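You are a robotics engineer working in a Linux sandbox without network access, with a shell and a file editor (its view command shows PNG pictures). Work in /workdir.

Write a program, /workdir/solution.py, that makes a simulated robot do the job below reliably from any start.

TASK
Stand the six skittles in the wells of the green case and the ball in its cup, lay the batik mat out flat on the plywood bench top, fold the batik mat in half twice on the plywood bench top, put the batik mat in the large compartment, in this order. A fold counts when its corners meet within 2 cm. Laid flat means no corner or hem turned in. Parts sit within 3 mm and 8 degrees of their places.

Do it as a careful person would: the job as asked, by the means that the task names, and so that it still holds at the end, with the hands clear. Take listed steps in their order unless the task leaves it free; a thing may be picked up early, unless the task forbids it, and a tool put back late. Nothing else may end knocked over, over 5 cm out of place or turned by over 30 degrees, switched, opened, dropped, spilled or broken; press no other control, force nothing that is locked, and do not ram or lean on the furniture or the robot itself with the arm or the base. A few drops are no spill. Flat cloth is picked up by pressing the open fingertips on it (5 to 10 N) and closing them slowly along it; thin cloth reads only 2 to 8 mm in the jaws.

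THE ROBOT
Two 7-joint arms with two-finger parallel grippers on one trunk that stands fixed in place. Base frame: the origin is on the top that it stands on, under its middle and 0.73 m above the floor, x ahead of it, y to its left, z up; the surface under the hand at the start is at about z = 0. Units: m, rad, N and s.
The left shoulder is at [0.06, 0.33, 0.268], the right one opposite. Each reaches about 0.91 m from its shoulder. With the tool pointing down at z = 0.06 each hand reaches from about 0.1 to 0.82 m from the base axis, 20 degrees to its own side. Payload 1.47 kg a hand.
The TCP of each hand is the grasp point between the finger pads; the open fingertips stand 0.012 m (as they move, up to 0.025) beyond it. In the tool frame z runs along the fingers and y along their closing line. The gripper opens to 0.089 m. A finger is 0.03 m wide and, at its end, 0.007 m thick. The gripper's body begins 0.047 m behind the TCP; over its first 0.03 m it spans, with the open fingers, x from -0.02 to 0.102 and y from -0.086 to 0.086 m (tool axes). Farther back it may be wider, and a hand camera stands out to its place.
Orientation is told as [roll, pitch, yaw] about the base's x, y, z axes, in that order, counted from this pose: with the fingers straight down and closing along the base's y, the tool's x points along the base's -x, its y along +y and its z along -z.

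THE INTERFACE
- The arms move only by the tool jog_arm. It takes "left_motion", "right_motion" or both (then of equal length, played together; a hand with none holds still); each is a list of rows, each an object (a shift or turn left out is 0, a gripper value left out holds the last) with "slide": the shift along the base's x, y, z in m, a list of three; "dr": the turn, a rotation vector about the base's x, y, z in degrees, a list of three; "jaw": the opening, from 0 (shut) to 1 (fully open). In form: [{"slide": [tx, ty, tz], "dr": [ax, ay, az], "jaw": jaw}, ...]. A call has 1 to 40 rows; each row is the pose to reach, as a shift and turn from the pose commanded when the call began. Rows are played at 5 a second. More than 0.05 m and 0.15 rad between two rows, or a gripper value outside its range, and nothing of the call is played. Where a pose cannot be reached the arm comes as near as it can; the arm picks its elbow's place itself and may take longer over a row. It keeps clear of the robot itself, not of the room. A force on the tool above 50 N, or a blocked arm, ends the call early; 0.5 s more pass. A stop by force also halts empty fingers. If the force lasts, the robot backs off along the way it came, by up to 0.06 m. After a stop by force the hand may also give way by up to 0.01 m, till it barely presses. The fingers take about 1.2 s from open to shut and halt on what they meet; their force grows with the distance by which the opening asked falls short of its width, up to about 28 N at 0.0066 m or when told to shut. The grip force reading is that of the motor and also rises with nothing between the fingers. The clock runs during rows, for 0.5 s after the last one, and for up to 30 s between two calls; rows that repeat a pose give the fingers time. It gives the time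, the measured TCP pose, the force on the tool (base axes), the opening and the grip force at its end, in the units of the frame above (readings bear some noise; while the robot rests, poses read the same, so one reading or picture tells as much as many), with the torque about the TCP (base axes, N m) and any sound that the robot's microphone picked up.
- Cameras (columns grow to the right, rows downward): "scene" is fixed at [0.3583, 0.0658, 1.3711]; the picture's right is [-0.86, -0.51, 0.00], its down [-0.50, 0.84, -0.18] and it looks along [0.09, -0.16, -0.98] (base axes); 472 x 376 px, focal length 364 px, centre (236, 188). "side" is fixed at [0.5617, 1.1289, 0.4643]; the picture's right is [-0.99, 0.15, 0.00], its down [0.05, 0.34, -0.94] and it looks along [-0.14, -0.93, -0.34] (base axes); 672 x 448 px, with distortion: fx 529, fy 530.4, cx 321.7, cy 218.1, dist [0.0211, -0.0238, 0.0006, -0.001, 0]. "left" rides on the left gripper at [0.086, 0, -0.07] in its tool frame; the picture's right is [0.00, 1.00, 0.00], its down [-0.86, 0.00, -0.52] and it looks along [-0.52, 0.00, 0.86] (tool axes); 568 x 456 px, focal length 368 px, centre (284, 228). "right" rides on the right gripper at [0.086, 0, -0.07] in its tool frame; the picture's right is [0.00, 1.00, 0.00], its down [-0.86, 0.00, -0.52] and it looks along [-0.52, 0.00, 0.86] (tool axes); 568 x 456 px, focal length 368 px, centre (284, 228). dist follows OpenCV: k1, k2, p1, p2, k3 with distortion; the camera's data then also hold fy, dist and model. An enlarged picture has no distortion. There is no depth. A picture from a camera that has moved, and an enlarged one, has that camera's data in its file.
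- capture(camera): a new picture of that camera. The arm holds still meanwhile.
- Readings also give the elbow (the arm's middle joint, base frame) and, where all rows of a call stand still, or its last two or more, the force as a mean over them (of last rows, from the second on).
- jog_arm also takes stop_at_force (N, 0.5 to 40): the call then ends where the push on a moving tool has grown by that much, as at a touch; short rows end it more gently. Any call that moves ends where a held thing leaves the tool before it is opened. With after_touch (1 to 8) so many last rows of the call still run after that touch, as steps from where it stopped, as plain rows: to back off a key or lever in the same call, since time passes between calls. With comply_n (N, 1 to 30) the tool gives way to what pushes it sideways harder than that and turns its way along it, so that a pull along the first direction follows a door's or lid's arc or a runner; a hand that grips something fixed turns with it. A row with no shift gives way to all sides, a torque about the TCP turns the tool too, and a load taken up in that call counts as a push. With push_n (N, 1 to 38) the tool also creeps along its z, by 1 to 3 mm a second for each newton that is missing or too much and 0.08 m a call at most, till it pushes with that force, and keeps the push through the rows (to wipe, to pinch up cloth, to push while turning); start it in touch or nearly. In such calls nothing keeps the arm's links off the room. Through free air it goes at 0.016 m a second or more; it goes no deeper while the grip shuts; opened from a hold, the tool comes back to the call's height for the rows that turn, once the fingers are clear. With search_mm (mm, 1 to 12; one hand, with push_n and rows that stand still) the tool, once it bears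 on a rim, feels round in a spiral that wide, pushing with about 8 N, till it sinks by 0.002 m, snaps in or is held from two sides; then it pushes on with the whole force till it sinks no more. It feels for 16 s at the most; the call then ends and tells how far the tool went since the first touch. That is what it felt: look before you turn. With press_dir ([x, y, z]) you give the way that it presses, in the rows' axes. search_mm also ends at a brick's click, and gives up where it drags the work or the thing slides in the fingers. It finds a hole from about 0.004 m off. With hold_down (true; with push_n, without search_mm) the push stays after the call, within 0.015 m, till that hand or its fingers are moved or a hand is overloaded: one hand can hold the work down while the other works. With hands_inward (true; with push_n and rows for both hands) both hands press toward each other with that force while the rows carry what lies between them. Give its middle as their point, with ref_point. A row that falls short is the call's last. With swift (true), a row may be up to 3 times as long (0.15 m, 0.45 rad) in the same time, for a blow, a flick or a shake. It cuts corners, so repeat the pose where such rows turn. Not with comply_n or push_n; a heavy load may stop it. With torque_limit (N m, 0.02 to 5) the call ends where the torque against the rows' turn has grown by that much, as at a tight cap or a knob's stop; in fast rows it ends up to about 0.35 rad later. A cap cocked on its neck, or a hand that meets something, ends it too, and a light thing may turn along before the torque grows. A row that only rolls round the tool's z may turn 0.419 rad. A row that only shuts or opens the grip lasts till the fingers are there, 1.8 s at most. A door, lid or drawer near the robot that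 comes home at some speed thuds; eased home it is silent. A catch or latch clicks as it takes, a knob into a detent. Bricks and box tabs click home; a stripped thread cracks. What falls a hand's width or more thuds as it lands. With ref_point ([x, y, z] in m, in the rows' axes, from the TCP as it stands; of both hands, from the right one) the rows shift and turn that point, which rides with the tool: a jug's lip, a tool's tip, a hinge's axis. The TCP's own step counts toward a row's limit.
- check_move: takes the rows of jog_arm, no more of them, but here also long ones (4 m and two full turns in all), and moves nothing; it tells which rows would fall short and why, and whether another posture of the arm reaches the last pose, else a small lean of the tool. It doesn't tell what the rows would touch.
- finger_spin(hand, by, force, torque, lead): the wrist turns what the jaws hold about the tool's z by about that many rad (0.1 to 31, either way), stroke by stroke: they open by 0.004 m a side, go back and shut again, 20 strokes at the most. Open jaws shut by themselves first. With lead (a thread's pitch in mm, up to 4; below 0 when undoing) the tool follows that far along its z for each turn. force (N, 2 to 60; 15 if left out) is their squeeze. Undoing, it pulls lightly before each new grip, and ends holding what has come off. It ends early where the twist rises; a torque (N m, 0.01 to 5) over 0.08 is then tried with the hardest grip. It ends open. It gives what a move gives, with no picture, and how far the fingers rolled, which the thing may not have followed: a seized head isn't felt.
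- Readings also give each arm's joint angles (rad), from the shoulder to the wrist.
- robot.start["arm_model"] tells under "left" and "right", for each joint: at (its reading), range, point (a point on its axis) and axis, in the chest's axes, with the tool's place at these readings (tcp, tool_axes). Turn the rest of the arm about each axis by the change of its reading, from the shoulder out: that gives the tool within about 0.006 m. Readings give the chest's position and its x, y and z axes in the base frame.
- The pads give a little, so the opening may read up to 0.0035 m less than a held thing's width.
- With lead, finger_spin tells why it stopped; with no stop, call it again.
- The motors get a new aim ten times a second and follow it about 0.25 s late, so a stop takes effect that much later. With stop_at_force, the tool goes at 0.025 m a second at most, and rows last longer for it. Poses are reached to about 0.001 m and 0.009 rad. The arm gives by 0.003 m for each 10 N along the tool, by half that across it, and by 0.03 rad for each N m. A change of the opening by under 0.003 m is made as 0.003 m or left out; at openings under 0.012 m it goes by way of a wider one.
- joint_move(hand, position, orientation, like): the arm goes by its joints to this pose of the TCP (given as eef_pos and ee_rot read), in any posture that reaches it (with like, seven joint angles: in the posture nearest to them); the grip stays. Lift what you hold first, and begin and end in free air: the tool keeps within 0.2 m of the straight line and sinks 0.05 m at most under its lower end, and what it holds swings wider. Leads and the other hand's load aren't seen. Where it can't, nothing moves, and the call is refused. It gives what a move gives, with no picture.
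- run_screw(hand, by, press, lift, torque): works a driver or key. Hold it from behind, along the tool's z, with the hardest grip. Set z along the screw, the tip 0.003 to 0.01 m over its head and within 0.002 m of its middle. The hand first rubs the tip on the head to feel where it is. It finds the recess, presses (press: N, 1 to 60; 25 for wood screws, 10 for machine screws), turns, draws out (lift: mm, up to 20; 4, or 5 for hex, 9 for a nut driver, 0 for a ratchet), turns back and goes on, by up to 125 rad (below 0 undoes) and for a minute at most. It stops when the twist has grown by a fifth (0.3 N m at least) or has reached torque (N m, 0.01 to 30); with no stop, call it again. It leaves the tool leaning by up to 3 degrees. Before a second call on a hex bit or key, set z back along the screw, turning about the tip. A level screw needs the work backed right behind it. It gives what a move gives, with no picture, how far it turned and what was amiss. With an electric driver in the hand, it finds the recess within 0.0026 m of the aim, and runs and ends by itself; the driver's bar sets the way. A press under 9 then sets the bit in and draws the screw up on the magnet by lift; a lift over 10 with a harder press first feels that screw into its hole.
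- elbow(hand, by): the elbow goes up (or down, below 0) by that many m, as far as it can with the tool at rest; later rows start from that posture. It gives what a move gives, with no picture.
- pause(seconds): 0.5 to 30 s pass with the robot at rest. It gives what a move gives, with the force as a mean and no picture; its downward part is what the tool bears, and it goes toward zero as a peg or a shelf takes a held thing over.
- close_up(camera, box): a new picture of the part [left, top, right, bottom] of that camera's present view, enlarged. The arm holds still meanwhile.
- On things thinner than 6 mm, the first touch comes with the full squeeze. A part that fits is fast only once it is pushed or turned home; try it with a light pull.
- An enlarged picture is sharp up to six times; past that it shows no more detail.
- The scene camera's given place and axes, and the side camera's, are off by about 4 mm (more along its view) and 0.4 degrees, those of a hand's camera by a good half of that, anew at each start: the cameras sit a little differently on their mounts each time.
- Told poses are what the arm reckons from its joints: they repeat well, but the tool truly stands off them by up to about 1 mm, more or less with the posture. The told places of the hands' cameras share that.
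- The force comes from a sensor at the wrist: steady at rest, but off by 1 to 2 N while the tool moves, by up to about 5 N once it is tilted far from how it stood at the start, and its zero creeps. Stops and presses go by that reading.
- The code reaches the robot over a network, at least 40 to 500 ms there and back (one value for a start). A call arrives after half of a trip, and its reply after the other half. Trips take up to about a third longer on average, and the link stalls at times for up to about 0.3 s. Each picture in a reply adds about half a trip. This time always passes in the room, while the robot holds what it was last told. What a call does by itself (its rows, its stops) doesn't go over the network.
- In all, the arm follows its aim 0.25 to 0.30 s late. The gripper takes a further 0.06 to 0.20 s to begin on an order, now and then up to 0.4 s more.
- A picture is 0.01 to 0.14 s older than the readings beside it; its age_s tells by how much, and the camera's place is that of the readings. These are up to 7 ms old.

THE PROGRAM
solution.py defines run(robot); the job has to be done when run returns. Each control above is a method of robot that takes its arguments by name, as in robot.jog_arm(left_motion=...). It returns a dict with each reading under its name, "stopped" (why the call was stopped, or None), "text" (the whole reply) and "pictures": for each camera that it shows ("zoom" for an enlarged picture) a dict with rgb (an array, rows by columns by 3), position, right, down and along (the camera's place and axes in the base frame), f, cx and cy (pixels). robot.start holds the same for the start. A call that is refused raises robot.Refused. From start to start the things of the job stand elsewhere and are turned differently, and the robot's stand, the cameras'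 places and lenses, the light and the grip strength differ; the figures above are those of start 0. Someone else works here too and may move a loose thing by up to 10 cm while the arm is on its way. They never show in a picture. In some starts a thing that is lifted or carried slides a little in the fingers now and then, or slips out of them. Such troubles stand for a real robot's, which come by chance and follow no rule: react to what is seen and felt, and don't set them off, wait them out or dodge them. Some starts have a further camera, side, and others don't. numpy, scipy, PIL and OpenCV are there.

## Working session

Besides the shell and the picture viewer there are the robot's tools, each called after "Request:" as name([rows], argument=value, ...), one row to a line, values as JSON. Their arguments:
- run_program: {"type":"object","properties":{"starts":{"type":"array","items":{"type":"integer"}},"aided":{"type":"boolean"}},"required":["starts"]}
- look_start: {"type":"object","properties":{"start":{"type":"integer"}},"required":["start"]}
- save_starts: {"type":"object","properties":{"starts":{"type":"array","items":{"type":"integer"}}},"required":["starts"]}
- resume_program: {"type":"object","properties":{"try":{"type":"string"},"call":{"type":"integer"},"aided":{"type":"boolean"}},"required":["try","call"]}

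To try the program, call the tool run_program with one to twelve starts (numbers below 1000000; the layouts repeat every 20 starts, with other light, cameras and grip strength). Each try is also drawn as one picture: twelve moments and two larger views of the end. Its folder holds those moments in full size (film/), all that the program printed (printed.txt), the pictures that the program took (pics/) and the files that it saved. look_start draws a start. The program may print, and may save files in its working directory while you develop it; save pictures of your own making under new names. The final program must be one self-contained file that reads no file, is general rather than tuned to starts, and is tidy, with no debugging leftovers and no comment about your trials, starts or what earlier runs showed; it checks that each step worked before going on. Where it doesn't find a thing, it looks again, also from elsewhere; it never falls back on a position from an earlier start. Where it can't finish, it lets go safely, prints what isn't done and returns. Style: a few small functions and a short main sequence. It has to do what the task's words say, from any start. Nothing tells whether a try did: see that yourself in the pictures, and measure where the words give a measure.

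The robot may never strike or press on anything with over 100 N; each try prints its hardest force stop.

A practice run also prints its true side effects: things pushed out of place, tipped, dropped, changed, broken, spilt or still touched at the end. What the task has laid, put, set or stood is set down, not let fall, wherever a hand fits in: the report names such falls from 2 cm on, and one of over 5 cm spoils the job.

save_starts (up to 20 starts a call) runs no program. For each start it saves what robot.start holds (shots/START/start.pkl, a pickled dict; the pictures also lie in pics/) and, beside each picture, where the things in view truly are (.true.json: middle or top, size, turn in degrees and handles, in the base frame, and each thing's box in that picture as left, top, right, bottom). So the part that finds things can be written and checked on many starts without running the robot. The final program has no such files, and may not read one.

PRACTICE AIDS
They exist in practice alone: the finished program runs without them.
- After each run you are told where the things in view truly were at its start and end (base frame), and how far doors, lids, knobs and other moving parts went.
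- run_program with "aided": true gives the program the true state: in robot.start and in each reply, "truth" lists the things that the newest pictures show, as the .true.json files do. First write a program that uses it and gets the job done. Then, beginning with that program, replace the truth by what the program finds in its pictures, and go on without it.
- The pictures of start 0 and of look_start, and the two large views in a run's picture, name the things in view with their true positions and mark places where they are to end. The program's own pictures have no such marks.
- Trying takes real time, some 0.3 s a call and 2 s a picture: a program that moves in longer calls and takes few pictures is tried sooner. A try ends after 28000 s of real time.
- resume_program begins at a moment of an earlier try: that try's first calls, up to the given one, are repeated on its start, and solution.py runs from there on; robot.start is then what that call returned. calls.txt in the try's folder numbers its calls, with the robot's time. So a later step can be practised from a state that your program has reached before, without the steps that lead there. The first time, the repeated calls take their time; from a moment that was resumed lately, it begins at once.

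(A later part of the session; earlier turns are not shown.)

```bash
cd /workdir; cat dev/parts/a_head.py dev/parts/b_arm.py dev/parts/c_view.py
```

```text
import contextlib
import itertools

import cv2
import numpy as np
from scipy import ndimage, optimize
from scipy.spatial.transform import Rotation

HANDS = ("left", "right")
SIDE = {"left": 1, "right": -1}
OTHER = {"left": "right", "right": "left"}
UP = np.array([0.0, 0.0, 1.0])
RIGHT_ANGLE = np.pi / 2
FINGERS_DOWN = np.diag([-1.0, 1.0, -1.0])
FULL_OPENING = 0.0888
FINGERTIP = 0.0245                    # how far the nearly shut fingers reach beyond the TCP
WALL_Y = -0.465                       # the right arm stays on this side of the wall
POLE = np.array([-0.1, 0.0])          # the pole between the arms, at the height of the elbows
SAFE_Z = 0.19                         # a TCP at this height passes over everything on the bench
PARKING = {"left": (0.38, 0.48, 0.48), "right": (0.5, -0.35, 0.64)}


class Trouble(Exception):
    """A step did not work out."""


# ---------------------------------------------------------------- geometry

def unit(v):
    return np.asarray(v, float) / max(np.linalg.norm(v), 1e-12)


def heading(angle):
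    return np.array([np.cos(angle), np.sin(angle)])


def bearing(v):
    return np.arctan2(v[1], v[0])


def left_of(v):
    return np.array([-v[1], v[0]])


def wrap(angle):
    return (angle + np.pi) % (2 * np.pi) - np.pi


def at(xy, z):
    return np.array([xy[0], xy[1], z])


def gap(a, b):
    return float(np.linalg.norm(np.asarray(a) - b))


def turn(vector):
    return cv2.Rodrigues(np.asarray(vector, float))[0]


def turn_between(a, b):
    return Rotation.from_matrix(b @ a.T).as_rotvec()


def tool(camera_side, lean=0.0, toward=0.0):
    """Tool axes: the camera on the given bearing, the fingers leaning toward a bearing."""
    return turn(at(-lean * left_of(heading(toward)), 0)) @ turn(UP * (camera_side + np.pi)) @ FINGERS_DOWN


def between(a, b, step, twist=0.13):
    """How many rows it takes from pose a to pose b."""
    return max(1, int(np.ceil(max(gap(a[0], b[0]) / step, np.linalg.norm(turn_between(a[1], b[1])) / twist))))


def line(a, b, rows):
    spin = turn_between(a[1], b[1])
    return [(a[0] + (b[0] - a[0]) * t, turn(spin * t) @ a[1]) for t in np.arange(1, rows + 1) / rows]


def row(a, b, width=None):
    """A row of a call that begins at pose a and reaches pose b."""
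    jaw = {} if width is None else {"jaw": float(np.clip(width / FULL_OPENING, 0, 1))}
    return {"slide": (b[0] - a[0]).tolist(), "dr": np.degrees(turn_between(a[1], b[1])).tolist(), **jaw}



# ---------------------------------------------------------------- the arms

class Arm:
    """Kinematics of one arm, to foresee its posture along a move."""

    def __init__(self, start, hand):
        model, chest = start["arm_model"][hand], np.array(start["chest position"])
        self.zero, self.range = np.array(model["at"]), np.array(model["range"])
        self.points, self.axes = model["point"] + chest, np.array([unit(a) for a in model["axis"]])
        self.tcp, self.tool_axes = model["tcp"] + chest, np.array(model["tool_axes"]).T
        self.shoulder = self.points[0]
        self.swivels = (0.65, 0.85, 0.5, 1.05, 0.25) if hand == "right" else (0.0, 0.3, -0.3)

    def outward(self, p):
        return bearing(p[:2] - self.shoulder[:2])

    def twist(self, p, camera_side):
        """How far the wrist is turned from the middle of its range with the camera on this bearing."""
        return wrap(camera_side - self.outward(p) + self.swivels[0])

    def radius(self, p):
        return np.linalg.norm(np.asarray(p)[..., :2] - self.shoulder[:2], axis=-1)

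    def leaning(self, place, axes):
        """A pose with the tool leaning outward as far as the arm needs to reach it."""
        for lean in np.radians(np.arange(0, 61, 3)):
            leant = turn(at(-lean * left_of(heading(self.outward(place))), 0)) @ axes
            if gap(place - 0.25 * leant[:, 2], self.shoulder) < 0.705:
                break
        return place, leant

    def forward(self, q):
        rot, shift, points, axes = np.eye(3), np.zeros(3), np.zeros((7, 3)), np.zeros((7, 3))
        for i in range(7):
            points[i], axes[i] = rot @ self.points[i] + shift, rot @ self.axes[i]
            step = turn(axes[i] * (q[i] - self.zero[i]))
            rot, shift = step @ rot, step @ (shift - points[i]) + points[i]
        return rot @ self.tcp + shift, rot @ self.tool_axes, points, axes

    def solve(self, q, pose, swivel=None):
        """The joint angles nearest to q for a pose, with the elbow swung left by swivel; or None."""
        q = np.array(q, float)
        for _ in range(40):
            p, rot, points, axes = self.forward(q)
            error = np.r_[pose[0] - p, turn_between(rot, pose[1])]
            jacobian = np.vstack([np.cross(axes, p - points).T, axes.T])
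            if swivel is not None:
                reach, upper = unit(points[4] - points[0]), points[3] - points[0]
                side = unit(np.cross(UP, reach))
                error = np.r_[error, np.linalg.norm(np.cross(reach, upper)) * np.sin(swivel) - side @ upper]
                jacobian = np.vstack([jacobian, np.r_[np.cross(axes[:3], points[3] - points[:3]) @ side, np.zeros(4)]])
            if np.abs(error[:6]).max() < 3e-4 and np.abs(error).max() < 3e-3:
                return q
            change = jacobian.T @ np.linalg.solve(jacobian @ jacobian.T + 1e-4 * np.eye(len(error)), error)
            q += change * min(1.0, 0.4 / np.abs(change).max())
        return None

    def swivel(self, q):
        """How far the elbow is swung to the left of its highest place."""
        points = self.forward(q)[2]
        reach, upper = unit(points[4] - points[0]), points[3] - points[0]
        side = unit(np.cross(UP, reach))
        return np.arctan2(side @ upper, np.cross(reach, side) @ upper)

    def strayed(self, q):
        """Whether the right elbow has drifted toward the wall or the pole."""
        swivel = self.swivel(q)
        return self.swivels[0] and (swivel < 0.48 or swivel > 0.7 and gap(self.forward(q)[2][3, :2], POLE) < 0.17)

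    def tucked(self, q):
        """The posture with a strayed elbow swung back, else q itself."""
        if self.strayed(q):
            better = self.solve(q, self.forward(q)[:2], 0.7 if self.swivel(q) < 0.6 else 0.53)
            if self.sound(better):
                return better
        return q

    def clearance(self, q):
        """How far the arm's links stay from the wall, the pole and the things on the bench."""
        _, _, points, axes = self.forward(q)
        knuckle = points[4] + axes[4] * ((points[3] - points[4]) @ axes[4])
        widest = min(min(points[3, 1], knuckle[1]) - 0.07 * axes[3, 1], points[4, 1] - 0.05 * axes[5, 1]) - 0.055
        return min(widest - WALL_Y, points[3, 2] - 0.2, gap(points[3, :2], POLE) - 0.14)

    def sound(self, q, margin=0.0):
        if q is None or q[3] < 0.6 or min((q - self.range[:, 0]).min(), (self.range[:, 1] - q).min()) < 0.08:
            return False
        return self.clearance(q) > margin

    def follow(self, q, poses, margin=0.0):
        """The posture after the arm has followed these poses from q, or None if it can't."""
        for pose in poses:
            q = self.solve(self.tucked(q), pose)
            if not self.sound(q, margin):
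                return None
        return q

    def rows_till_tuck(self, q, poses):
        """How many of these poses the arm can follow before its elbow needs seeing to."""
        for rows, pose in enumerate(poses, 1):
            q = self.solve(q, pose)
            if q is None or self.strayed(q):
                return rows
        return len(poses)

    def postures(self, pose, now):
        """Sound elbow-up postures for a pose, the preferred ones first."""
        wrist = pose[0] - 0.25 * pose[1][:, 2]
        if gap(wrist, self.shoulder) > 0.73:
            return
        seed = np.array([np.sign(self.axes[0, 2]) * self.outward(wrist), 0.1, 0, 1.8, 0, 1.25, 0])
        _, rot, _, axes = self.forward(seed)
        seed[6] = np.arctan2(np.cross(rot[:, 0], pose[1][:, 0]) @ axes[6], rot[:, 0] @ pose[1][:, 0])
        for swivel in self.swivels:
            q = self.solve(seed, pose, swivel)
            if q is not None:
                twins = [np.r_[wrap(t[:3]), t[3:6], wrap(t[6])] for t in (q, np.r_[q[0] + np.pi, -q[1], q[2] + np.pi, q[3:]])]
                yield from sorted(filter(self.sound, twins), key=lambda t: gap(t, now))

    def posture(self, pose, now, then=()):
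        """A posture for a pose that is safely reached from `now` and lets the poses in `then` follow, or None."""
        least = min(self.clearance(now), 0) - 0.002
        safe = [q for q in self.postures(pose, now)
                if all(self.clearance(now + t * (q - now)) > least for t in np.linspace(0, 1, 12))]
        return next((q for margin in (0.02, 0) for q in safe if self.follow(q, then, margin) is not None), None)


class Rig:
    """The robot: its latest readings, checked moves and pictures."""

    def __init__(self, robot):
        self.robot, self.now = robot, robot.start
        self.arms = {hand: Arm(robot.start, hand) for hand in HANDS}
        self.scene = robot.start["pictures"]["scene"]
        self.errors = {"scene": np.zeros(3), **{hand: sideways_error(robot.start["pictures"][hand]) for hand in HANDS}}

    def pose(self, hand):
        return (np.array(self.now[hand + "_eef_pos"]),
                Rotation.from_euler("xyz", self.now[hand + "_ee_rot"]).as_matrix() @ FINGERS_DOWN)

    def place(self, hand):
        return self.pose(hand)[0]

    def joints(self, hand):
        return np.array(self.now[hand + "_joint angles"])

    def opening(self, hand):
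        return self.now[hand + "_opening"]

    def order(self, name, **arguments):
        try:
            reply = getattr(self.robot, name)(**arguments)
        except self.robot.Refused as refusal:
            raise Trouble(f"{name} was refused: {refusal}")
        if "left_eef_pos" in reply:
            self.now = reply
        return reply

    def picture(self, camera):
        return remount(self.order("capture", camera=camera)["pictures"][camera], self.errors[camera])

    def close_up(self, place, radius):
        """An enlarged scene picture of a round patch of the bench."""
        size = np.array(self.scene["rgb"].shape[1::-1])
        rim = project(self.scene, [at(place + radius * heading(a), 0) for a in np.arange(0, 6.28, 0.5)])
        half = size / 2 * min(1.0, (np.ptp(rim, axis=0) / size).max())
        middle = np.clip((rim.min(0) + rim.max(0)) / 2, half, size - half)
        box = np.r_[middle - half, middle + half].round().astype(int).tolist()
        return remount(self.order("close_up", camera="scene", box=box)["pictures"]["zoom"], self.errors["scene"])

    def jaws(self, widths, rows=1, rest=0, poses=None, **options):
        """Take the fingers to {hand: opening} in even steps, then rest. The hands follow {hand: pose for an opening}."""
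        motions = {}
        for hand, width in widths.items():
            steps = np.r_[np.linspace(self.opening(hand), width, rows + 1), [width] * rest]
            path = [poses[hand](step) if poses else self.pose(hand) for step in steps]
            motions[hand + "_motion"] = [row(path[0], pose, step) for pose, step in zip(path[1:], steps[1:])]
        return not self.order("jog_arm", **motions, **options)["stopped"]

    def tuck(self, hand):
        """Swing a strayed elbow back, with the tool at rest."""
        arm, q = self.arms[hand], self.joints(hand)
        rise = arm.forward(arm.tucked(q))[2][3, 2] - arm.forward(q)[2][3, 2]
        if arm.strayed(q) and arm.swivel(q) < 0.08:
            self.swing(hand, self.pose(hand))
        elif abs(rise) > 0.01:
            self.order("elbow", hand=hand, by=float(rise))

    def swing(self, hand, pose, then=()):
        """Go by the joints through free air, into a posture that suits the poses that come next."""
        q = self.arms[hand].posture(pose, self.joints(hand), then)
        if q is None:
            raise Trouble(f"the {hand} hand can't reach {np.round(pose[0], 2)}")
        angles = Rotation.from_matrix(pose[1] @ FINGERS_DOWN).as_euler("xyz")
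        try:
            self.order("joint_move", hand=hand, position=pose[0].tolist(), orientation=angles.tolist(), like=q.tolist())
        except Trouble:
            log("refused", hand, pose[0], self.place(OTHER[hand])); tick("R")
            if gap(self.place(hand), pose[0]) < 0.01:
                raise
            self.go({hand: pose})
        if gap(self.place(hand), pose[0]) > 0.01:
            raise Trouble(f"the {hand} hand was held up on its way")

    def paths(self, waypoints, step):
        """One pose a row for each hand, along straight lines through waypoints {hand: (place, axes)}."""
        here = {hand: self.pose(hand) for hand in HANDS if any(hand in w for w in waypoints)}
        paths = {hand: [] for hand in here}
        for waypoint in waypoints:
            goal = {hand: tuple(old if new is None else np.array(new, float)
                                for old, new in zip(here[hand], waypoint.get(hand, (None, None)))) for hand in here}
            rows = max(between(here[hand], goal[hand], step) for hand in here)
            for hand in here:
                paths[hand] += line(here[hand], goal[hand], rows)
            here = goal
        return paths

    def move(self, *waypoints, step=0.04, width=None, **options):
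        """Move along straight lines; tells whether the hands got there unstopped."""
        paths = self.paths(waypoints, step)
        for hand, path in paths.items():
            low = self.place(hand)[2] < 0.09
            if self.arms[hand].follow(self.joints(hand), path, -0.01 * low) is None:
                if low:
                    raise Trouble(f"the {hand} arm can't follow its path")
                self.swing(hand, self.pose(hand), path)
        while any(paths.values()):
            for hand in paths:
                self.tuck(hand)
            rows = min(self.arms[hand].rows_till_tuck(self.joints(hand), path[:40]) for hand, path in paths.items())
            motions = {hand + "_motion": [row(self.pose(hand), pose, width) for pose in path[:rows]]
                       for hand, path in paths.items()}
            reply = self.order("jog_arm", **motions, **options)
            if reply["stopped"] or any(gap(self.place(hand), path[rows - 1][0]) > 0.008 for hand, path in paths.items()):
                return False
            paths = {hand: path[rows:] for hand, path in paths.items()}
        return True

    def go(self, *waypoints, **options):
        """A move that must not be stopped."""
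        if not self.move(*waypoints, **options):
            raise Trouble(f"a move ended early ({self.now.get('stopped') or 'it fell short'})")

    def rise(self, hands, z):
        low = {hand: self.arms[hand].leaning(at(self.place(hand), z), self.pose(hand)[1])
               for hand in hands if self.place(hand)[2] < z - 0.01}
        if low:
            self.go(low)

    def aside(self, hand, place):
        """That place, or one a little aside if the other hand is near: a move by the joints needs more room."""
        away = place - self.place(OTHER[hand])
        aside = place + at(max(0.23 - np.linalg.norm(away), 0) * unit(away[:2]), 0)
        return aside if self.arms[hand].radius(aside) > 0.26 else place

    def travel(self, goals, then=None, width=None):
        """Take empty hands over everything on the bench to {hand: (place, axes)}, ready for the poses in `then`."""
        self.rise(goals, SAFE_Z)
        if width is not None and len(goals) == 2:
            self.jaws(dict.fromkeys(goals, width), 2)
        for hand, (place, axes) in goals.items():
            start, over = self.aside(hand, self.place(hand)), self.aside(hand, at(place, max(place[2], SAFE_Z)))
            if gap(start, self.place(hand)) > 0.01:
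                self.move({hand: (start, None)})
            pose = self.arms[hand].leaning(over, axes) if place[2] < SAFE_Z else (over, axes)
            self.swing(hand, pose, [(place, axes), *(then or {}).get(hand, [])])
        if width is not None or any(place[2] < SAFE_Z for place, _ in goals.values()):
            self.go(goals, width=width)

    def park(self, *hands):
        """Hold the hands high and to the sides, out of the scene camera's way."""
        goals = {hand: (np.array(PARKING[hand]), tool(0.0, 1.1)) for hand in hands}
        self.travel({hand: goal for hand, goal in goals.items() if gap(self.place(hand), goal[0]) > 0.02})

# ---------------------------------------------------------------- pictures

def project(picture, points):
    d = np.asarray(points) - picture["position"]
    depth = np.maximum(d @ picture["along"], 1e-3)
    return np.stack([picture["cx"] - 0.5 + picture["f"] * (d @ picture["right"]) / depth,
                     picture["cy"] - 0.5 + picture["f"] * (d @ picture["down"]) / depth], -1)


def sight(picture, pixels):
    """The rays through pixels, not of unit length."""
    pixels = np.asarray(pixels, float) + 0.5 - (picture["cx"], picture["cy"])
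    return picture["along"] + (pixels[..., :1] * picture["right"] + pixels[..., 1:] * picture["down"]) / picture["f"]


def on_level(picture, pixels, z):
    rays = sight(picture, pixels)
    return picture["position"][:2] + rays[..., :2] * (z - picture["position"][2]) / np.minimum(rays[..., 2:], -1e-3)


def remount(picture, error):
    """A picture with its camera shifted along its own axes."""
    return dict(picture, position=picture["position"] + error @ [picture["right"], picture["down"], picture["along"]])


def sideways_error(picture):
    """How far a hand's camera sits to the side of its told place, from the mirror line of the fingers."""
    light = picture["rgb"].max(-1).astype(np.float32)
    dark = np.clip(2 - light[int(0.68 * len(light)):] / (0.3 * np.median(light)), 0, 1)
    edges = np.gradient(cv2.GaussianBlur(dark, (0, 0), 1), axis=1)
    shift = min(range(-50, 51), key=lambda s: (edges * np.roll(edges[:, ::-1], s, 1)).sum())
    return np.array([-0.125 * shift / 2 / picture["f"], 0, 0])


def climb(score, start, steps):
    """The nearby parameters with the highest score."""
    simplex = np.vstack([np.zeros(len(start)), np.eye(len(start))])
    best = optimize.minimize(lambda x: -score(start + x * steps), simplex[0], method="Nelder-Mead",
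                             options={"initial_simplex": simplex, "xatol": 0.03, "adaptive": len(start) > 4})
    return start + best.x * steps


def sample(image, pixels):
    pixels = np.asarray(pixels)
    return ndimage.map_coordinates(image, [pixels[..., 1], pixels[..., 0]], order=1, cval=np.nan)


def disc(radius):
    return cv2.getStructuringElement(cv2.MORPH_ELLIPSE, (2 * int(radius) + 1,) * 2)


def tints(picture):
    """Blue over red and blue over green as logarithms, both zero on the plywood; and the brightness."""
    smooth = cv2.GaussianBlur(picture["rgb"].astype(np.float32), (0, 0), 0.7)
    log = np.log(smooth + 6)
    u, v, light = log[..., 2] - log[..., 0], log[..., 2] - log[..., 1], smooth.max(-1)
    rows, columns = np.indices(u.shape)
    x, y = np.moveaxis(on_level(picture, np.stack([columns, rows], -1), 0.0), -1, 0)
    warm = (x > 0.1) & (x < 1.0) & (abs(y) < 0.35) & (u < -0.2) & (u > -1.1) & (v < -0.1) & (v > u) & (light > 45)
    if warm.sum() < 500:
        return u + 0.55, v + 0.36, light
    counts, edges = np.histogram(u[warm], 36, (-1.1, -0.2))
    wood = warm & (abs(u - edges[counts.argmax()] - 0.0125) < 0.05)
    return u - np.median(u[wood]), v - np.median(v[wood]), light


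class Plan:
    """A picture redrawn as a map of a level plane: columns run along x, rows along y."""

    def __init__(self, picture, middle, half, z=0.002, cell=0.001):
        self.cell, self.origin = cell, np.asarray(middle[:2]) - half
        steps = np.arange(int(2 * half / cell)) * cell
        x, y = np.meshgrid(self.origin[0] + steps, self.origin[1] + steps)
        self.pixels = project(picture, np.stack([x, y, np.full_like(x, z)], -1)).astype(np.float32)
        self.u, self.v, self.light = (self.redraw(image) for image in tints(picture))
        self.seen = self.light > 0

    def redraw(self, image):
        return cv2.remap(image.astype(np.float32), self.pixels, None, cv2.INTER_LINEAR)

    def places(self, cells):
        return self.origin + np.asarray(cells) * self.cell

    def read(self, image, places):
        return sample(image.astype(np.float32, copy=False), (np.asarray(places) - self.origin) / self.cell)
```

```bash
cd /workdir; cat dev/parts/m_matview.py
```

```text
# ---------------------------------------------------------------- seeing the mat

LONG, SHORT = 0.41, 0.29              # the mat's sides
NEARLY_FLAT = 0.96                    # the share of its area that a mat covers with no more than a corner turned in
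DOT_ROWS = 0.0161                     # from one lengthwise row of the print's dots to the next


class Spot:
    """A point on the mat's outline and the direction into the cloth from it."""

    def __init__(self, tip, inward, score=0.0, alone=False):
        self.tip, self.inward, self.score, self.alone = tip, unit(inward), score, alone
        self.clean = score > 0.8 and alone


class End(Spot):
    """The middle of an end of the flat or folded mat."""

    def __init__(self, tip, inward, half_width):
        super().__init__(tip, inward)
        self.half_width = half_width


class MatView(Plan):
    """The mat in one picture: its outline and the corners that lie on the bare bench."""

    def __init__(self, picture, middle, half=0.35):
        super().__init__(picture, middle, half)
        self.outline, self.corners = None, []
        indigo = (self.u > 0.5) & (self.v > 0.42) & (self.v > 0.5 * self.u) & (self.light > 12)
        indigo = cv2.morphologyEx(indigo.astype(np.uint8), cv2.MORPH_OPEN, disc(1))
        if indigo.sum() < 200:
            return
        self.blue = np.clip(self.u / np.percentile(self.u[indigo > 0], 70), 0, 1.1)
        green = (self.u > 0.2) & (self.v < 0.3 * self.u)
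        printed = (cv2.dilate(indigo, disc(16)) > 0) & (abs(self.u) > 0.12) & ~green & (self.light > 35)
        printed = cv2.erode(cv2.morphologyEx(printed.astype(np.uint8) | indigo, cv2.MORPH_CLOSE, disc(3)), disc(3))
        cloth = (printed > 0) | (self.blue > 0.5) & (cv2.dilate(indigo, disc(2)) > 0)
        cloth = cv2.morphologyEx(cloth.astype(np.uint8), cv2.MORPH_CLOSE, disc(5))
        outlines = cv2.findContours(cloth, cv2.RETR_EXTERNAL, cv2.CHAIN_APPROX_NONE)[0]
        outlines = [o for o in outlines if cv2.contourArea(o) > 1500 and self.patterned(o)]
        if outlines:
            best = max(outlines, key=cv2.contourArea)
            self.mask = cv2.drawContours(np.zeros_like(indigo), [best], -1, 1, -1)
            self.outline = self.places(best[::-1, 0])
            self.area = self.mask.sum() * self.cell ** 2
            self.middle = self.places(ndimage.center_of_mass(self.mask)[::-1])
            self.whole = not (self.mask & ~ndimage.binary_erosion(self.seen, iterations=4)).any()
            self.corners = self.find_corners()

    def patterned(self, outline):
        inside = cv2.drawContours(np.zeros(self.u.shape, np.uint8), [outline], -1, 1, -1) > 0
        return (self.u[inside] < 0).mean() > 0.02

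    def hemmed(self, stations, inward):
        """How clearly (0 to 1) the hem's cream line shows just inside each of these points of the outline."""
        depths = np.arange(-0.005, 0.0155, 0.001)
        profile = np.nan_to_num(self.read(self.blue, stations[:, None] + depths[:, None] * np.atleast_2d(inward)[:, None]))
        dip = np.max([np.minimum(profile[:, k - 3], profile[:, k + 3]) - profile[:, k] for k in range(9, 18)], 0)
        return np.clip(dip / 0.2, 0, 1) * (profile[:, 7:9].max(1) > 0.65)

    def alone(self, tip, a, b):
        """Whether the bench is bare beside both hems of a corner, where the fingers come down."""
        steps, offs = np.arange(0, 0.046, 0.005)[:, None, None], np.array([0.007, 0.013, 0.019])[:, None]
        beside = np.r_[tip + steps * a - offs * left_of(a), tip + steps * b + offs * left_of(b)]
        return np.nan_to_num(self.read(self.mask, beside)).mean() < 0.06

    def find_corners(self):
        """The corners of the outline, those that best show themselves as the mat's own first."""
        ring, n = self.outline, len(self.outline)
        back, ahead = np.roll(ring, 22, 0) - ring, np.roll(ring, -22, 0) - ring
        inner = np.arctan2(ahead[:, 0] * back[:, 1] - ahead[:, 1] * back[:, 0], (ahead * back).sum(1)) % (2 * np.pi)
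        found = []
        for i in np.flatnonzero((inner < 2.3) & (inner == ndimage.minimum_filter1d(inner, 35, mode="wrap"))):
            fits = [self.fit_corner([ring[(i + way * np.arange(skip, skip + 20)) % n] for way in (1, -1)], ring[i])
                    for skip in (4, 13)]
            best = max(filter(None, fits), key=lambda corner: corner.score, default=None)
            if best and not any(gap(best.tip, corner.tip) < 0.015 for corner in found):
                found.append(best)
        return sorted(found, key=lambda corner: -corner.score - corner.alone)

    def fit_corner(self, sides, apex):
        """The corner between two pieces of the outline that lead away from its apex, or None."""
        ways = [np.linalg.svd(side - side.mean(0))[2][0] for side in sides]
        a, b = (way * np.sign(way @ (side[-1] - side[0])) for way, side in zip(ways, sides))
        if not 0.6 < (bearing(b) - bearing(a)) % (2 * np.pi) < 2.1:
            return None
        tip = sides[0].mean(0) + a * np.linalg.solve(np.c_[a, -b], sides[1].mean(0) - sides[0].mean(0))[0]
        score = min(self.hemmed(sides[0][2:], left_of(a)).mean(), self.hemmed(sides[1][2:], -left_of(b)).mean())
        if gap(tip, apex) < 0.02:
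            return Spot(tip + max((apex - tip) @ unit(a + b), 0) * unit(a + b), a + b, score, self.alone(tip, a, b))

    def hems(self):
        """Spots all round the outline, every 5 mm, scored by how well a single hem can be pinched there."""
        ring = ndimage.gaussian_filter1d(self.outline, 2, axis=0, mode="wrap")
        def normals(reach):
            along = np.roll(ring, -reach, 0) - np.roll(ring, reach, 0)
            return left_of(along.T).T / np.maximum(np.linalg.norm(along, axis=1, keepdims=True), 1e-6)
        shown = ndimage.uniform_filter1d(self.hemmed(ring, normals(5)), 25, mode="wrap")
        spots = []
        for tip, inward, score in zip(ring[::5], normals(14)[::5], shown[::5]):
            beside = tip + np.linspace(-0.015, 0.015, 7)[:, None] * left_of(inward)
            fingers = np.nan_to_num(self.read(self.mask, [beside - 0.007 * inward, beside - 0.016 * inward, beside + 0.01 * inward]))
            near_corner = any(gap(tip, c.tip) < (0.042 if c.score > 0.5 else 0.02) for c in self.corners)
            spots.append(Spot(tip, inward, score, fingers[:2].mean() < 0.1 and fingers[2].min() > 0.5 and not near_corner))
        return spots

    def spot(self, tip):
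        """The corner at a point of the outline, or else that point with the way into the cloth."""
        for corner in self.corners:
            if gap(corner.tip, tip) < 0.012:
                return corner
        cells = self.places(np.argwhere(self.mask)[:, ::-1])
        return Spot(tip, cells[np.linalg.norm(cells - tip, axis=1) < 0.04].mean(0) - tip)

    def match(self, spot):
        """A spot that was seen in another picture, as it lies in this one; None if it isn't there."""
        if self.outline is None:
            return None
        near = self.outline[np.linalg.norm(self.outline - spot.tip, axis=1) < 0.03]
        same = [c for c in self.corners if gap(c.tip, spot.tip) < 0.03 and c.inward @ spot.inward > 0.8
                and c.score > spot.score - 0.6]
        if same:
            return min(same, key=lambda c: gap(c.tip, spot.tip))
        return self.spot(near[np.argmin(near @ spot.inward)]) if len(near) else None

    def match_hem(self, spot):
        """A spot on a hem that was seen in another picture, as it lies in this one."""
        hems = [] if self.outline is None else self.hems()
        return min((hem for hem in hems if gap(hem.tip, spot.tip) < 0.025 and hem.inward @ spot.inward > 0.7), default=None,
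                   key=lambda hem: abs((hem.tip - spot.tip) @ left_of(spot.inward)) - 0.01 * (hem.alone + hem.score))

    def match_side(self, spot):
        """A spot on a straight side of the mat that was seen in another picture, as it lies in this one."""
        if self.outline is None:
            return None
        depth, along = ((self.outline - spot.tip) @ np.c_[spot.inward, left_of(spot.inward)]).T
        near = (abs(depth) < 0.03) & (abs(along) < 0.035)
        if near.sum() < 30:
            return None
        slope, shift = np.polyfit(along[near], depth[near], 1)
        return Spot(spot.tip + shift * spot.inward, spot.inward - slope * left_of(spot.inward))

    def match_end(self, spot):
        """The middle of an end of the mat that was seen in another picture, as it lies in this one."""
        end = self.match_side(spot)
        if end is None:
            return None
        depth, along = ((self.outline - end.tip) @ np.c_[spot.inward, left_of(spot.inward)]).T
        sides = [along[(abs(depth - 0.05) < 0.02) & (abs(along - way * spot.half_width) < 0.025)] for way in (1, -1)]
        if min(map(len, sides)) < 15:
            return None
        return End(end.tip + np.mean([np.median(side) for side in sides]) * left_of(spot.inward), spot.inward, spot.half_width)

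    def orange(self):
        """The dots of the print."""
        return cv2.GaussianBlur(np.clip((0.15 - self.u) / 0.4, 0, 1) * self.mask, (0, 0), 1.5)

    def match_middle(self, spot):
        """The middle of an end of the flat mat, by the rows of dots: unlike the hems, these don't curl."""
        end = self.match_end(spot)
        if end is None:
            return None
        across, orange, rows = left_of(end.inward), self.orange(), DOT_ROWS * np.arange(-8.5, 9)
        lines = end.tip + np.arange(0.02, 0.075, 0.002)[:, None, None] * end.inward + rows[:, None] * across
        weights = np.r_[-4, 2 - abs(rows[1:-1]) / (SHORT / 2), -4]
        shift = max(np.arange(-0.012, 0.0121, 0.0005),
                    key=lambda shift: np.nan_to_num(self.read(orange, lines + shift * across)).mean(0) @ weights)
        log("middle", shift)
        return End(end.tip + shift * across, end.inward, end.half_width)

    def rectangle(self):
        """The rectangle that most of the outline follows: a frame with its long sides running left, and its half sides."""
        middle, sides, angle = cv2.minAreaRect(np.float32(self.outline * 1000))
        rough = Frame(np.array(middle) / 1000, heading(np.radians(angle + 90 * (sides[0] > sides[1]))))
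        def fit(x):
            offsets = (abs(rough.moved(x[:3]).local(self.outline[::3])) - x[3:]).max(1)
            return np.exp(-(offsets / 0.004) ** 2).sum() - np.maximum(abs(offsets), 0.004).sum() * 10
        x = climb(fit, np.r_[0, 0, 0, np.sort(sides) / 2000 - 0.002], np.array([0.003, 0.003, 0.015, 0.003, 0.003]))
        return rough.moved(x[:3]), x[3:]

    def flaws(self):
        """How far the outline stays from each corner of its rectangle, and from its sides at most."""
        frame, half = self.rectangle()
        outline = frame.local(self.outline)
        corners = [np.linalg.norm(outline - half * (i, j), axis=1).min() for i in (-1, 1) for j in (-1, 1)]
        return np.reshape(corners, (2, 2)), abs((abs(outline) - half).max(1)).max()

    def lies_flat(self, slack=1):
        corners, sides = self.flaws()
        shortfall = ((SHORT, LONG) - 2 * self.rectangle()[1]).max()
        return self.area > NEARLY_FLAT * LONG * SHORT and max(corners.max() / 0.009, sides / 0.012, shortfall / 0.011) < slack

    def lies_folded(self, length, slack=1):
        """Whether the mat lies folded to half its width and this length, with its corners on one another."""
        corners, sides = self.flaws()
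        if max(*abs(2 * self.rectangle()[1] - (SHORT / 2, length)), corners.max(), sides) > 0.018 * slack:
            return False
        tops = [TopLayer(self, [1]), TopLayer(self, [-1])] if length == LONG else [TopLayer(self)]
        return all(top.hidden < 3 * slack and np.hypot(*top.slip) < 0.018 * slack for top in tops)


class HemPairs:
    """The pairs of spots on the mat's hems that lie far enough apart for two hands. Those last held are rated lower."""

    def __init__(self, view, last):
        spots = view.hems()
        tips, inward, shown = (np.array([getattr(s, name) for s in spots]) for name in ("tip", "inward", "score"))
        usable = np.flatnonzero([spot.alone for spot in spots])
        a, b = (index.ravel() for index in np.meshgrid(usable, usable))
        used = np.array([any(gap(tip, place) < 0.09 for place in last) for tip in tips])
        apart = np.linalg.norm(tips[a] - tips[b], axis=1) > 0.155
        a, b, tips = a[apart], b[apart], tips - view.middle
        self.spots, self.length = [(spots[i], spots[j]) for i, j in zip(a, b)], np.linalg.norm(tips[a] - tips[b], axis=1)
        along = (tips[b] - tips[a]) / self.length[:, None]
        across = left_of(along.T).T
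        def on_the_way(amounts):
            return np.r_[0, amounts.cumsum()][b] - np.r_[0, amounts.cumsum()][a] + (b < a) * amounts.sum()
        self.shown, self.used = shown[[a, b]], used[a] & used[b]
        self.facing = np.minimum((inward[a] * along).sum(1), -(inward[b] * along).sum(1))
        self.abreast = np.minimum((inward[a] * across).sum(1), (inward[b] * across).sum(1))
        self.off_middle = -(tips[a] * across).sum(1)
        swept = (left_of(tips.T).T * np.roll(tips, -1, 0)).sum(1) / 2
        self.bulge = on_the_way(swept) / self.length - self.off_middle / 2
        self.bare = on_the_way(0.005 * (shown < 0.4))
        self.cornered = sum(np.linalg.norm(end + view.middle - corner.tip, axis=1) < 0.025 for corner in view.corners
                            if corner.clean for end in (tips[a] - 0.045 * along, tips[b] + 0.045 * along))
        reach = along @ tips.T
        self.beyond = np.array([(tips[a] * along).sum(1) - reach.min(1), reach.max(1) - (tips[b] * along).sum(1)])

    def best(self, ratings, least):
        order = np.argsort(-ratings)
        log("best", ratings.max(initial=-1).round(3), (ratings > least).sum())
        return [self.spots[i] for i in order[ratings[order] > least]]

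    def opposite(self):
        """The pairs that face each other across the mat's middle, the best first."""
        return self.best(self.facing + self.shown.sum(0) - 10 * abs(self.off_middle) - 3 * self.used, 1.1)

    def in_line(self):
        """The pairs that come nearest to being an edge of the mat, which lies to the left of it; the best first."""
        ratings = (self.length - 4 * abs(self.bulge) - 0.6 * self.bare - 2 * np.maximum(0.044 - self.beyond, 0).sum(0)
                   + 0.05 * (self.abreast + self.shown.sum(0) - 3) + 0.13 * self.cornered - 0.16 * self.used)
        return self.best(np.where((self.abreast > 0.4) & (self.shown.min(0) > 0.5), ratings, -1), 0)


class TopLayer:
    """The top layer of the folded mat, found by its print at a loose corner on one of the given ends.

    Its points are told from that corner: along the side and across the end. hidden counts the dots of the print
    that are not where they belong, and slip is how far the corner lies inside those below it."""

    DOTS = np.array([[(0.0275 + 0.0169 * i, 0.0245 + DOT_ROWS * j) for j in range(7)] for i in range(5)])
    BORDER = np.array([point for t in np.linspace(0.02, 0.1, 15) for point in ((t, 0.013), (0.015, t))])

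    def __init__(self, view, ends=(1, -1)):
        orange = view.orange()
        def read(image, points, poses, mirror):
            along, points = heading(poses[:, 2]).T[:, None], points.reshape(-1, 2)
            places = poses[:, None, :2] + points[:, :1] * along + points[:, 1:] * along[..., ::-1] * (-mirror, mirror)
            return np.nan_to_num(view.read(image, places))
        def score(*fit):
            return read(orange, self.DOTS[:, :5], *fit).mean(1) + 2 * read(view.blue, self.BORDER, *fit).mean(1)
        (frame, (short, long)), insets, fits = view.rectangle(), np.arange(-0.006, 0.04, 0.003), []
        for side, end in itertools.product((1, -1), ends):
            poses = np.array([[*frame(side * (short - a), end * (long - b)), bearing(-end * frame.left) + skew]
                              for a in insets for b in insets for skew in np.linspace(-0.16, 0.16, 7)])
            scores = score(poses, -side * end)
            fits.append((scores.max(), poses[scores.argmax()], -side * end))
        _, pose, mirror = max(fits, key=lambda fit: fit[0])
        pose = climb(lambda x: score(x[None], mirror)[0], pose, np.array([0.002, 0.002, 0.03]))
        self.corner, self.axes = pose[:2], np.array([heading(pose[2]), mirror * left_of(heading(pose[2]))])
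        self.hidden = (read(cv2.dilate(orange, disc(4)), self.DOTS, pose[None], mirror) < 0.35).sum()
        along, across = self.axes @ (view.outline - self.corner).T
        lengths, widths = along[abs(across - 0.01) < 0.03], across[abs(along - 0.04) < 0.025]
        short, overhang = -lengths.min(initial=0), 2 * (lengths.max(initial=0) - LONG / 2) * (len(ends) == 2)
        self.slip = np.array([short if short > 0.006 or overhang <= 0 else -overhang,
                              -widths.min(initial=0) - max(widths.max(initial=0) - SHORT / 2, 0)])
        log("top", self.hidden, (1000 * self.slip).round())


def busyness(plan):
    """Large where small dark blue and light warm patches alternate, as in the mat's print."""
    shade, blue = (image - cv2.GaussianBlur(image, (0, 0), 2.5) for image in (np.log(plan.light + 10), plan.u))
    busy = np.sqrt(np.maximum(-shade * blue, 0))
    busy[cv2.dilate(((plan.u > 0.25) & (plan.v < 0.35 * plan.u) | ~plan.seen).astype(np.uint8), disc(2)) > 0] = 0
    return ndimage.percentile_filter(cv2.blur(busy, (3, 3)), 25, 21)


def spot_mat(picture):
    """The middle of the mat in a whole scene picture, or None."""
    plan = Plan(picture, (0.5, 0.0), 0.65, z=0.01, cell=0.003)
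    busy = busyness(plan)
    busy[:, :int((0.14 - plan.origin[0]) / plan.cell)] = 0
    labels = ndimage.label(busy > max(0.35 * busy.max(), 0.02))[0]
    best = labels.flat[busy.argmax()]
    return plan.places(ndimage.center_of_mass(labels == best)[::-1]) if best else None
```

```bash
cd /workdir; cat dev/parts/n_cloth.py
```

```text
# ---------------------------------------------------------------- handling the mat

TOUCH_Z = 0.026                       # height of the TCP when the shut fingertips are on the bench
CREASE = 0.0055                       # what each half of the twice folded mat loses to the round of its crease
UNROLL_Z = 0.06                       # a hem that is let go this high unrolls and falls flat


class Pinch:
    """A small loop of cloth at a corner. One finger comes down outside it, the other so deep inside.

    camera is the side of the closing line that the hand's camera is on, 1 for left and -1 for right.
    facing is the way into the cloth, as ahead and left of the site, when both hands carry the mat."""

    find, thickness = staticmethod(MatView.match), (0.0014, 0.022)

    def __init__(self, spot, camera, depth=0.034, facing=None, offset=0.0):
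        self.spot, self.camera, self.depth, self.facing, self.offset = spot, camera, depth, facing, offset

    def width(self):
        return self.depth + 0.009

    def place(self):
        return self.spot.tip + (self.depth - self.width() / 2) * self.spot.inward + self.offset

    def axes(self, inward):
        return tool(bearing(inward) + self.camera * RIGHT_ANGLE)

    def pose(self, z):
        """The hand's pose with the fingers open."""
        return at(self.place(), z), self.axes(self.spot.inward)

    def closing(self, width):
        """The hand's pose on the bench when the fingers have closed to this width."""
        return self.pose(TOUCH_Z)


class HemPinch(Pinch):
    """A pinch across a hem, away from the corners: unlike these, it takes no lasting kink."""

    find = staticmethod(MatView.match_hem)


class StackPinch(Pinch):
    """A pinch across an end of the folded mat. The inner finger stays put on the layers, which are so high,
    and the tool leans so that the outer finger runs on the bench and gathers them all."""

    find, thickness, height = staticmethod(MatView.match_end), (0.0027, 0.0093), 0.002

    def closing(self, width):
        width, inward = max(width, 0.008), self.spot.inward
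        lean = np.clip(self.height / (width + 0.007), -0.06, 0.06)
        place = self.spot.tip + (self.depth - width / 2 - FINGERTIP * lean) * inward + self.offset
        return at(place, TOUCH_Z), tool(bearing(inward) + self.camera * RIGHT_ANGLE, lean, bearing(inward))


class CreasePinch(StackPinch):
    """That pinch across the crease of the twice folded mat."""

    thickness, height = (0.0027, 0.022), 0.004


class Ironing(StackPinch):
    """The reverse of that pinch: the inner finger pins the layers while the outer one opens out just over them."""

    height = -0.002


class Sweep(Ironing):
    """The same with the outer finger bearing on the layers too."""

    height = 0.0


class RidgePinch(Pinch):
    """A pinch with both fingers on the cloth, which raises a ridge that runs in from the middle of an end."""

    find = staticmethod(MatView.match_middle)

    def width(self):
        return 0.04

    def place(self):
        return self.spot.tip + self.depth * self.spot.inward + self.offset

    def axes(self, inward):
        return tool(bearing(self.camera * inward))


class TuftPinch(RidgePinch):
    """A pinch anywhere on the cloth."""

    find = staticmethod(lambda view, spot: spot)


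class Cloth:
    """Taking, carrying and letting go of the mat."""

    def __init__(self, rig, kit):
        self.rig, self.kit, self.held = rig, kit, {}
        self.bench = self.site = self.lanes = None
        self.shares, self.last_hold, self.ironed = [], [], False

    def choose_sites(self):
        """Find room to spread the mat, and for each hand a lane to draw it out along."""
        bench = self.bench = Bench(self.rig, self.rig.picture("scene"))
        a, b = SHORT / 2 + 0.015, LONG / 2
        cover = [(i * a, j * b) for i in np.linspace(-1, 1, 5) for j in np.linspace(-1, 1, 11) if 1 in (abs(i), abs(j))]
        grips = {hand: [(i * a, s * (b - 0.015)) for i in (-1, 1)] for hand, s in SIDE.items()}
        self.site, self.lanes = bench.site(cover, grips, [25, *range(0, 65, 5)]), {}
        for hand, s in SIDE.items():
            cover = [(i * w, s * (0.24 - t)) for t, w in ((0, 0.03), (0.15, 0.07), (0.3, 0.1), (0.48, 0.06)) for i in (-1, 1)]
            grips = {hand: [(0, s * 0.24), (0, -s * 0.2)], OTHER[hand]: [(0, -s * 0.17)]}
            self.lanes[hand] = bench.site(cover, grips, [5, *range(-20, 31, 5)])

    def look(self, around=None):
        """The mat in an enlarged scene picture."""
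        for elsewhere in (self.site.origin, self.kit.case.origin, None):
            if around is None:
                around = spot_mat(self.rig.picture("scene"))
            for _ in range(0 if around is None else 3):
                view = MatView(self.rig.close_up(around, 0.27), around)
                show(view)
                if view.outline is None:
                    break
                if view.whole:
                    return view
                around = view.middle
            around = elsewhere
        raise Trouble("the mat is not to be seen")

    def look_from(self, hand, spot, find):
        """A spot of the mat as the hand's own camera finds it."""
        seen = find(MatView(self.rig.picture(hand), spot.tip, 0.19), spot)
        if seen is None:
            raise Trouble("the mat is no longer where it was")
        log("take", hand, spot.tip, "->", seen.tip, round(np.degrees(bearing(seen.inward))), round(seen.score, 2), seen.alone)
        return seen

    def reaches(self, hand, spot):
        return (0.24 < self.rig.arms[hand].radius(spot.tip) < 0.7 and spot.tip[1] > WALL_Y + 0.09
                and self.bench.room_at(spot.tip - 0.012 * spot.inward) > 0.02)

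    def twist(self, hand, pinch):
        place, axes = pinch.pose(0)
        return abs(self.rig.arms[hand].twist(place, bearing(axes[:, 0])))

    def easier(self, hand, pinch, bias=0.0):
        """The pinch with the camera on the side that twists the wrist less, by more than the bias."""
        if self.twist(hand, pinch) > RIGHT_ANGLE + bias:
            pinch.camera *= -1
        return pinch

    def squeeze(self, pinches):
        """Press the open fingers on the bench and close them along it; tells which hands didn't get a proper hold."""
        rig, widths = self.rig, {hand: pinch.width() for hand, pinch in pinches.items()}
        rig.go({hand: pinch.pose(0.058) for hand, pinch in pinches.items()}, step=0.03, width=max(widths.values()))
        down = {hand: pinch.closing(pinch.width()) for hand, pinch in pinches.items()}
        rig.move({hand: (place + 0.004 * UP, axes) for hand, (place, axes) in down.items()}, stop_at_force=10)
        rig.jaws(widths, rest=4, push_n=7)
        if any(rig.place(hand)[2] > TOUCH_Z + 0.017 for hand in pinches):
            raise Trouble("the fingers came down on something")
        for _ in range(5):
            if rig.jaws(dict.fromkeys(pinches, 0.0), int(1 + max(map(rig.opening, pinches)) / 0.005), 2,
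                        {hand: pinch.closing for hand, pinch in pinches.items()}, push_n=7):
                break
        rig.move({hand: (at(rig.place(hand), 0.047), pinch.axes(pinch.spot.inward)) for hand, pinch in pinches.items()})
        return [hand for hand, pinch in pinches.items() if not self.holds(hand, *pinch.thickness)]

    def holds(self, hand, thinnest=0.0007, thickest=0.022):
        return thinnest < self.rig.opening(hand) < thickest

    def take(self, pinches, then=None):
        """Pinch up the mat at {hand: pinch}, with arms that can go on along {hand: poses}, if these are given."""
        rig, self.last_hold = self.rig, [pinch.spot.tip for pinch in pinches.values()]
        if then is None:
            then = {hand: [self.easier(hand, pinch, 0.9).pose(z) for z in (0.1, 0.02, 0.1, 0.17)] for hand, pinch in pinches.items()}
        rig.travel({hand: pinch.pose(0.17) for hand, pinch in pinches.items()}, then, 0.04)
        for _ in range(5):
            for hand, pinch in pinches.items():
                pinch.spot = self.look_from(hand, pinch.spot, pinch.find)
            self.held.update(pinches)
            pinches = {hand: pinches[hand] for hand in self.squeeze(pinches)}
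            if not pinches:
                return
            self.let_go(*pinches, height=0.17)
            for pinch in pinches.values():
                pinch.depth += 0.003
        raise Trouble("the mat could not be pinched")

    def carry(self, *waypoints, **options):
        self.rig.go(*waypoints, **options)
        if not all(map(self.holds, self.held)):
            raise Trouble("the mat slipped out of the fingers")

    def let_go(self, *hands, height=SAFE_Z, width=FULL_OPENING):
        """Open the fingers close over the bench and lift them out."""
        rig = self.rig
        self.last_hold = [rig.place(hand)[:2] for hand in hands]
        if any(rig.place(hand)[2] > UNROLL_Z + 0.02 for hand in hands) and self.bench.room_at(self.last_hold).min() > 0.02:
            rig.move({hand: (at(rig.place(hand), UNROLL_Z), None) for hand in hands}, stop_at_force=10)
        rig.jaws({hand: min(self.held.pop(hand).width(), width) for hand in hands}, rows=3)
        rig.rise(hands, height)

    def iron(self, hand, pinch):
        """Turn down a hem that stands up or lies rolled back."""
        rig, pinch = self.rig, self.easier(hand, pinch)
        place, axes = pinch.closing(0.012)
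        rig.travel({hand: (at(place, 0.06), axes)}, {hand: [pinch.closing(width) for width in (0.012, FULL_OPENING)]}, 0.012)
        rig.move({hand: (place + 0.004 * UP, axes)}, stop_at_force=10)
        rig.jaws({hand: 0.012}, rest=4, push_n=7)
        rig.jaws({hand: FULL_OPENING}, 20, 2, {hand: pinch.closing}, push_n=7)
        rig.move({hand: (at(rig.place(hand), 0.06), None)})

    def span(self):
        return gap(self.rig.place("left"), self.rig.place("right"))

    def least_span(self, pinches):
        """How near to each other the hands may carry the mat, for the room that their cameras take."""
        inward = sum(pinch.facing is not None and pinch.camera * pinch.facing[0] * SIDE[hand] < 0 for hand, pinch in pinches.items())
        return 0.14 + 0.05 * inward

    def both(self, frame, ahead, span, z):
        """Both hands abreast in a frame, so far apart."""
        poses = {}
        for hand, s in SIDE.items():
            pinch = self.held[hand]
            inward = frame(*(pinch.facing or (0, -s))) - frame.origin
            poses[hand] = self.rig.arms[hand].leaning(at(frame(ahead, s * span / 2), z), pinch.axes(inward))
        return poses

    def bring(self, frame, span, z):
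        """Carry the mat to the middle of a frame with both hands, turning it on the way."""
        now, low, wide = abreast(*map(self.rig.place, HANDS)), self.rig.place("left")[2], self.span()
        change = np.r_[frame.origin - now.origin, wrap(bearing(frame.ahead) - bearing(now.ahead))]
        self.carry(*(self.both(now.moved(t * change), 0, wide + t * (span - wide), low + t * (z - low))
                     for t in np.linspace(0, 1, 2 + int(abs(change[2]) / 0.4))[1:]))

    def stretch(self, frame, z=0.3, widest=0.48):
        """Lift the mat over a frame with both hands and draw them apart till it is taut; gives their distance."""
        self.rig.rise(HANDS, 0.12)
        self.bring(frame, np.clip(self.span() - 0.02, self.least_span(self.held), 0.4), z)
        self.rig.move(self.both(frame, 0, widest, z), stop_at_force=3)
        log("span", self.span())
        true_mat()
        return self.span()

    def lay(self, frame, span, drop, way, end, low=UNROLL_Z):
        """Draw the mat that hangs so far down between both hands onto the bench, moving ahead (1) or back (-1) in a frame."""
        def short_of(distance, z):
            return self.both(frame, end - way * distance, span, z)
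        self.carry(short_of(drop + 0.04, drop + 0.05))
        self.carry(short_of(drop + 0.04, drop + 0.033), short_of(drop - 0.025, drop + 0.005),
                   short_of(0.015, low + 0.01), short_of(0, low), step=0.025)
```

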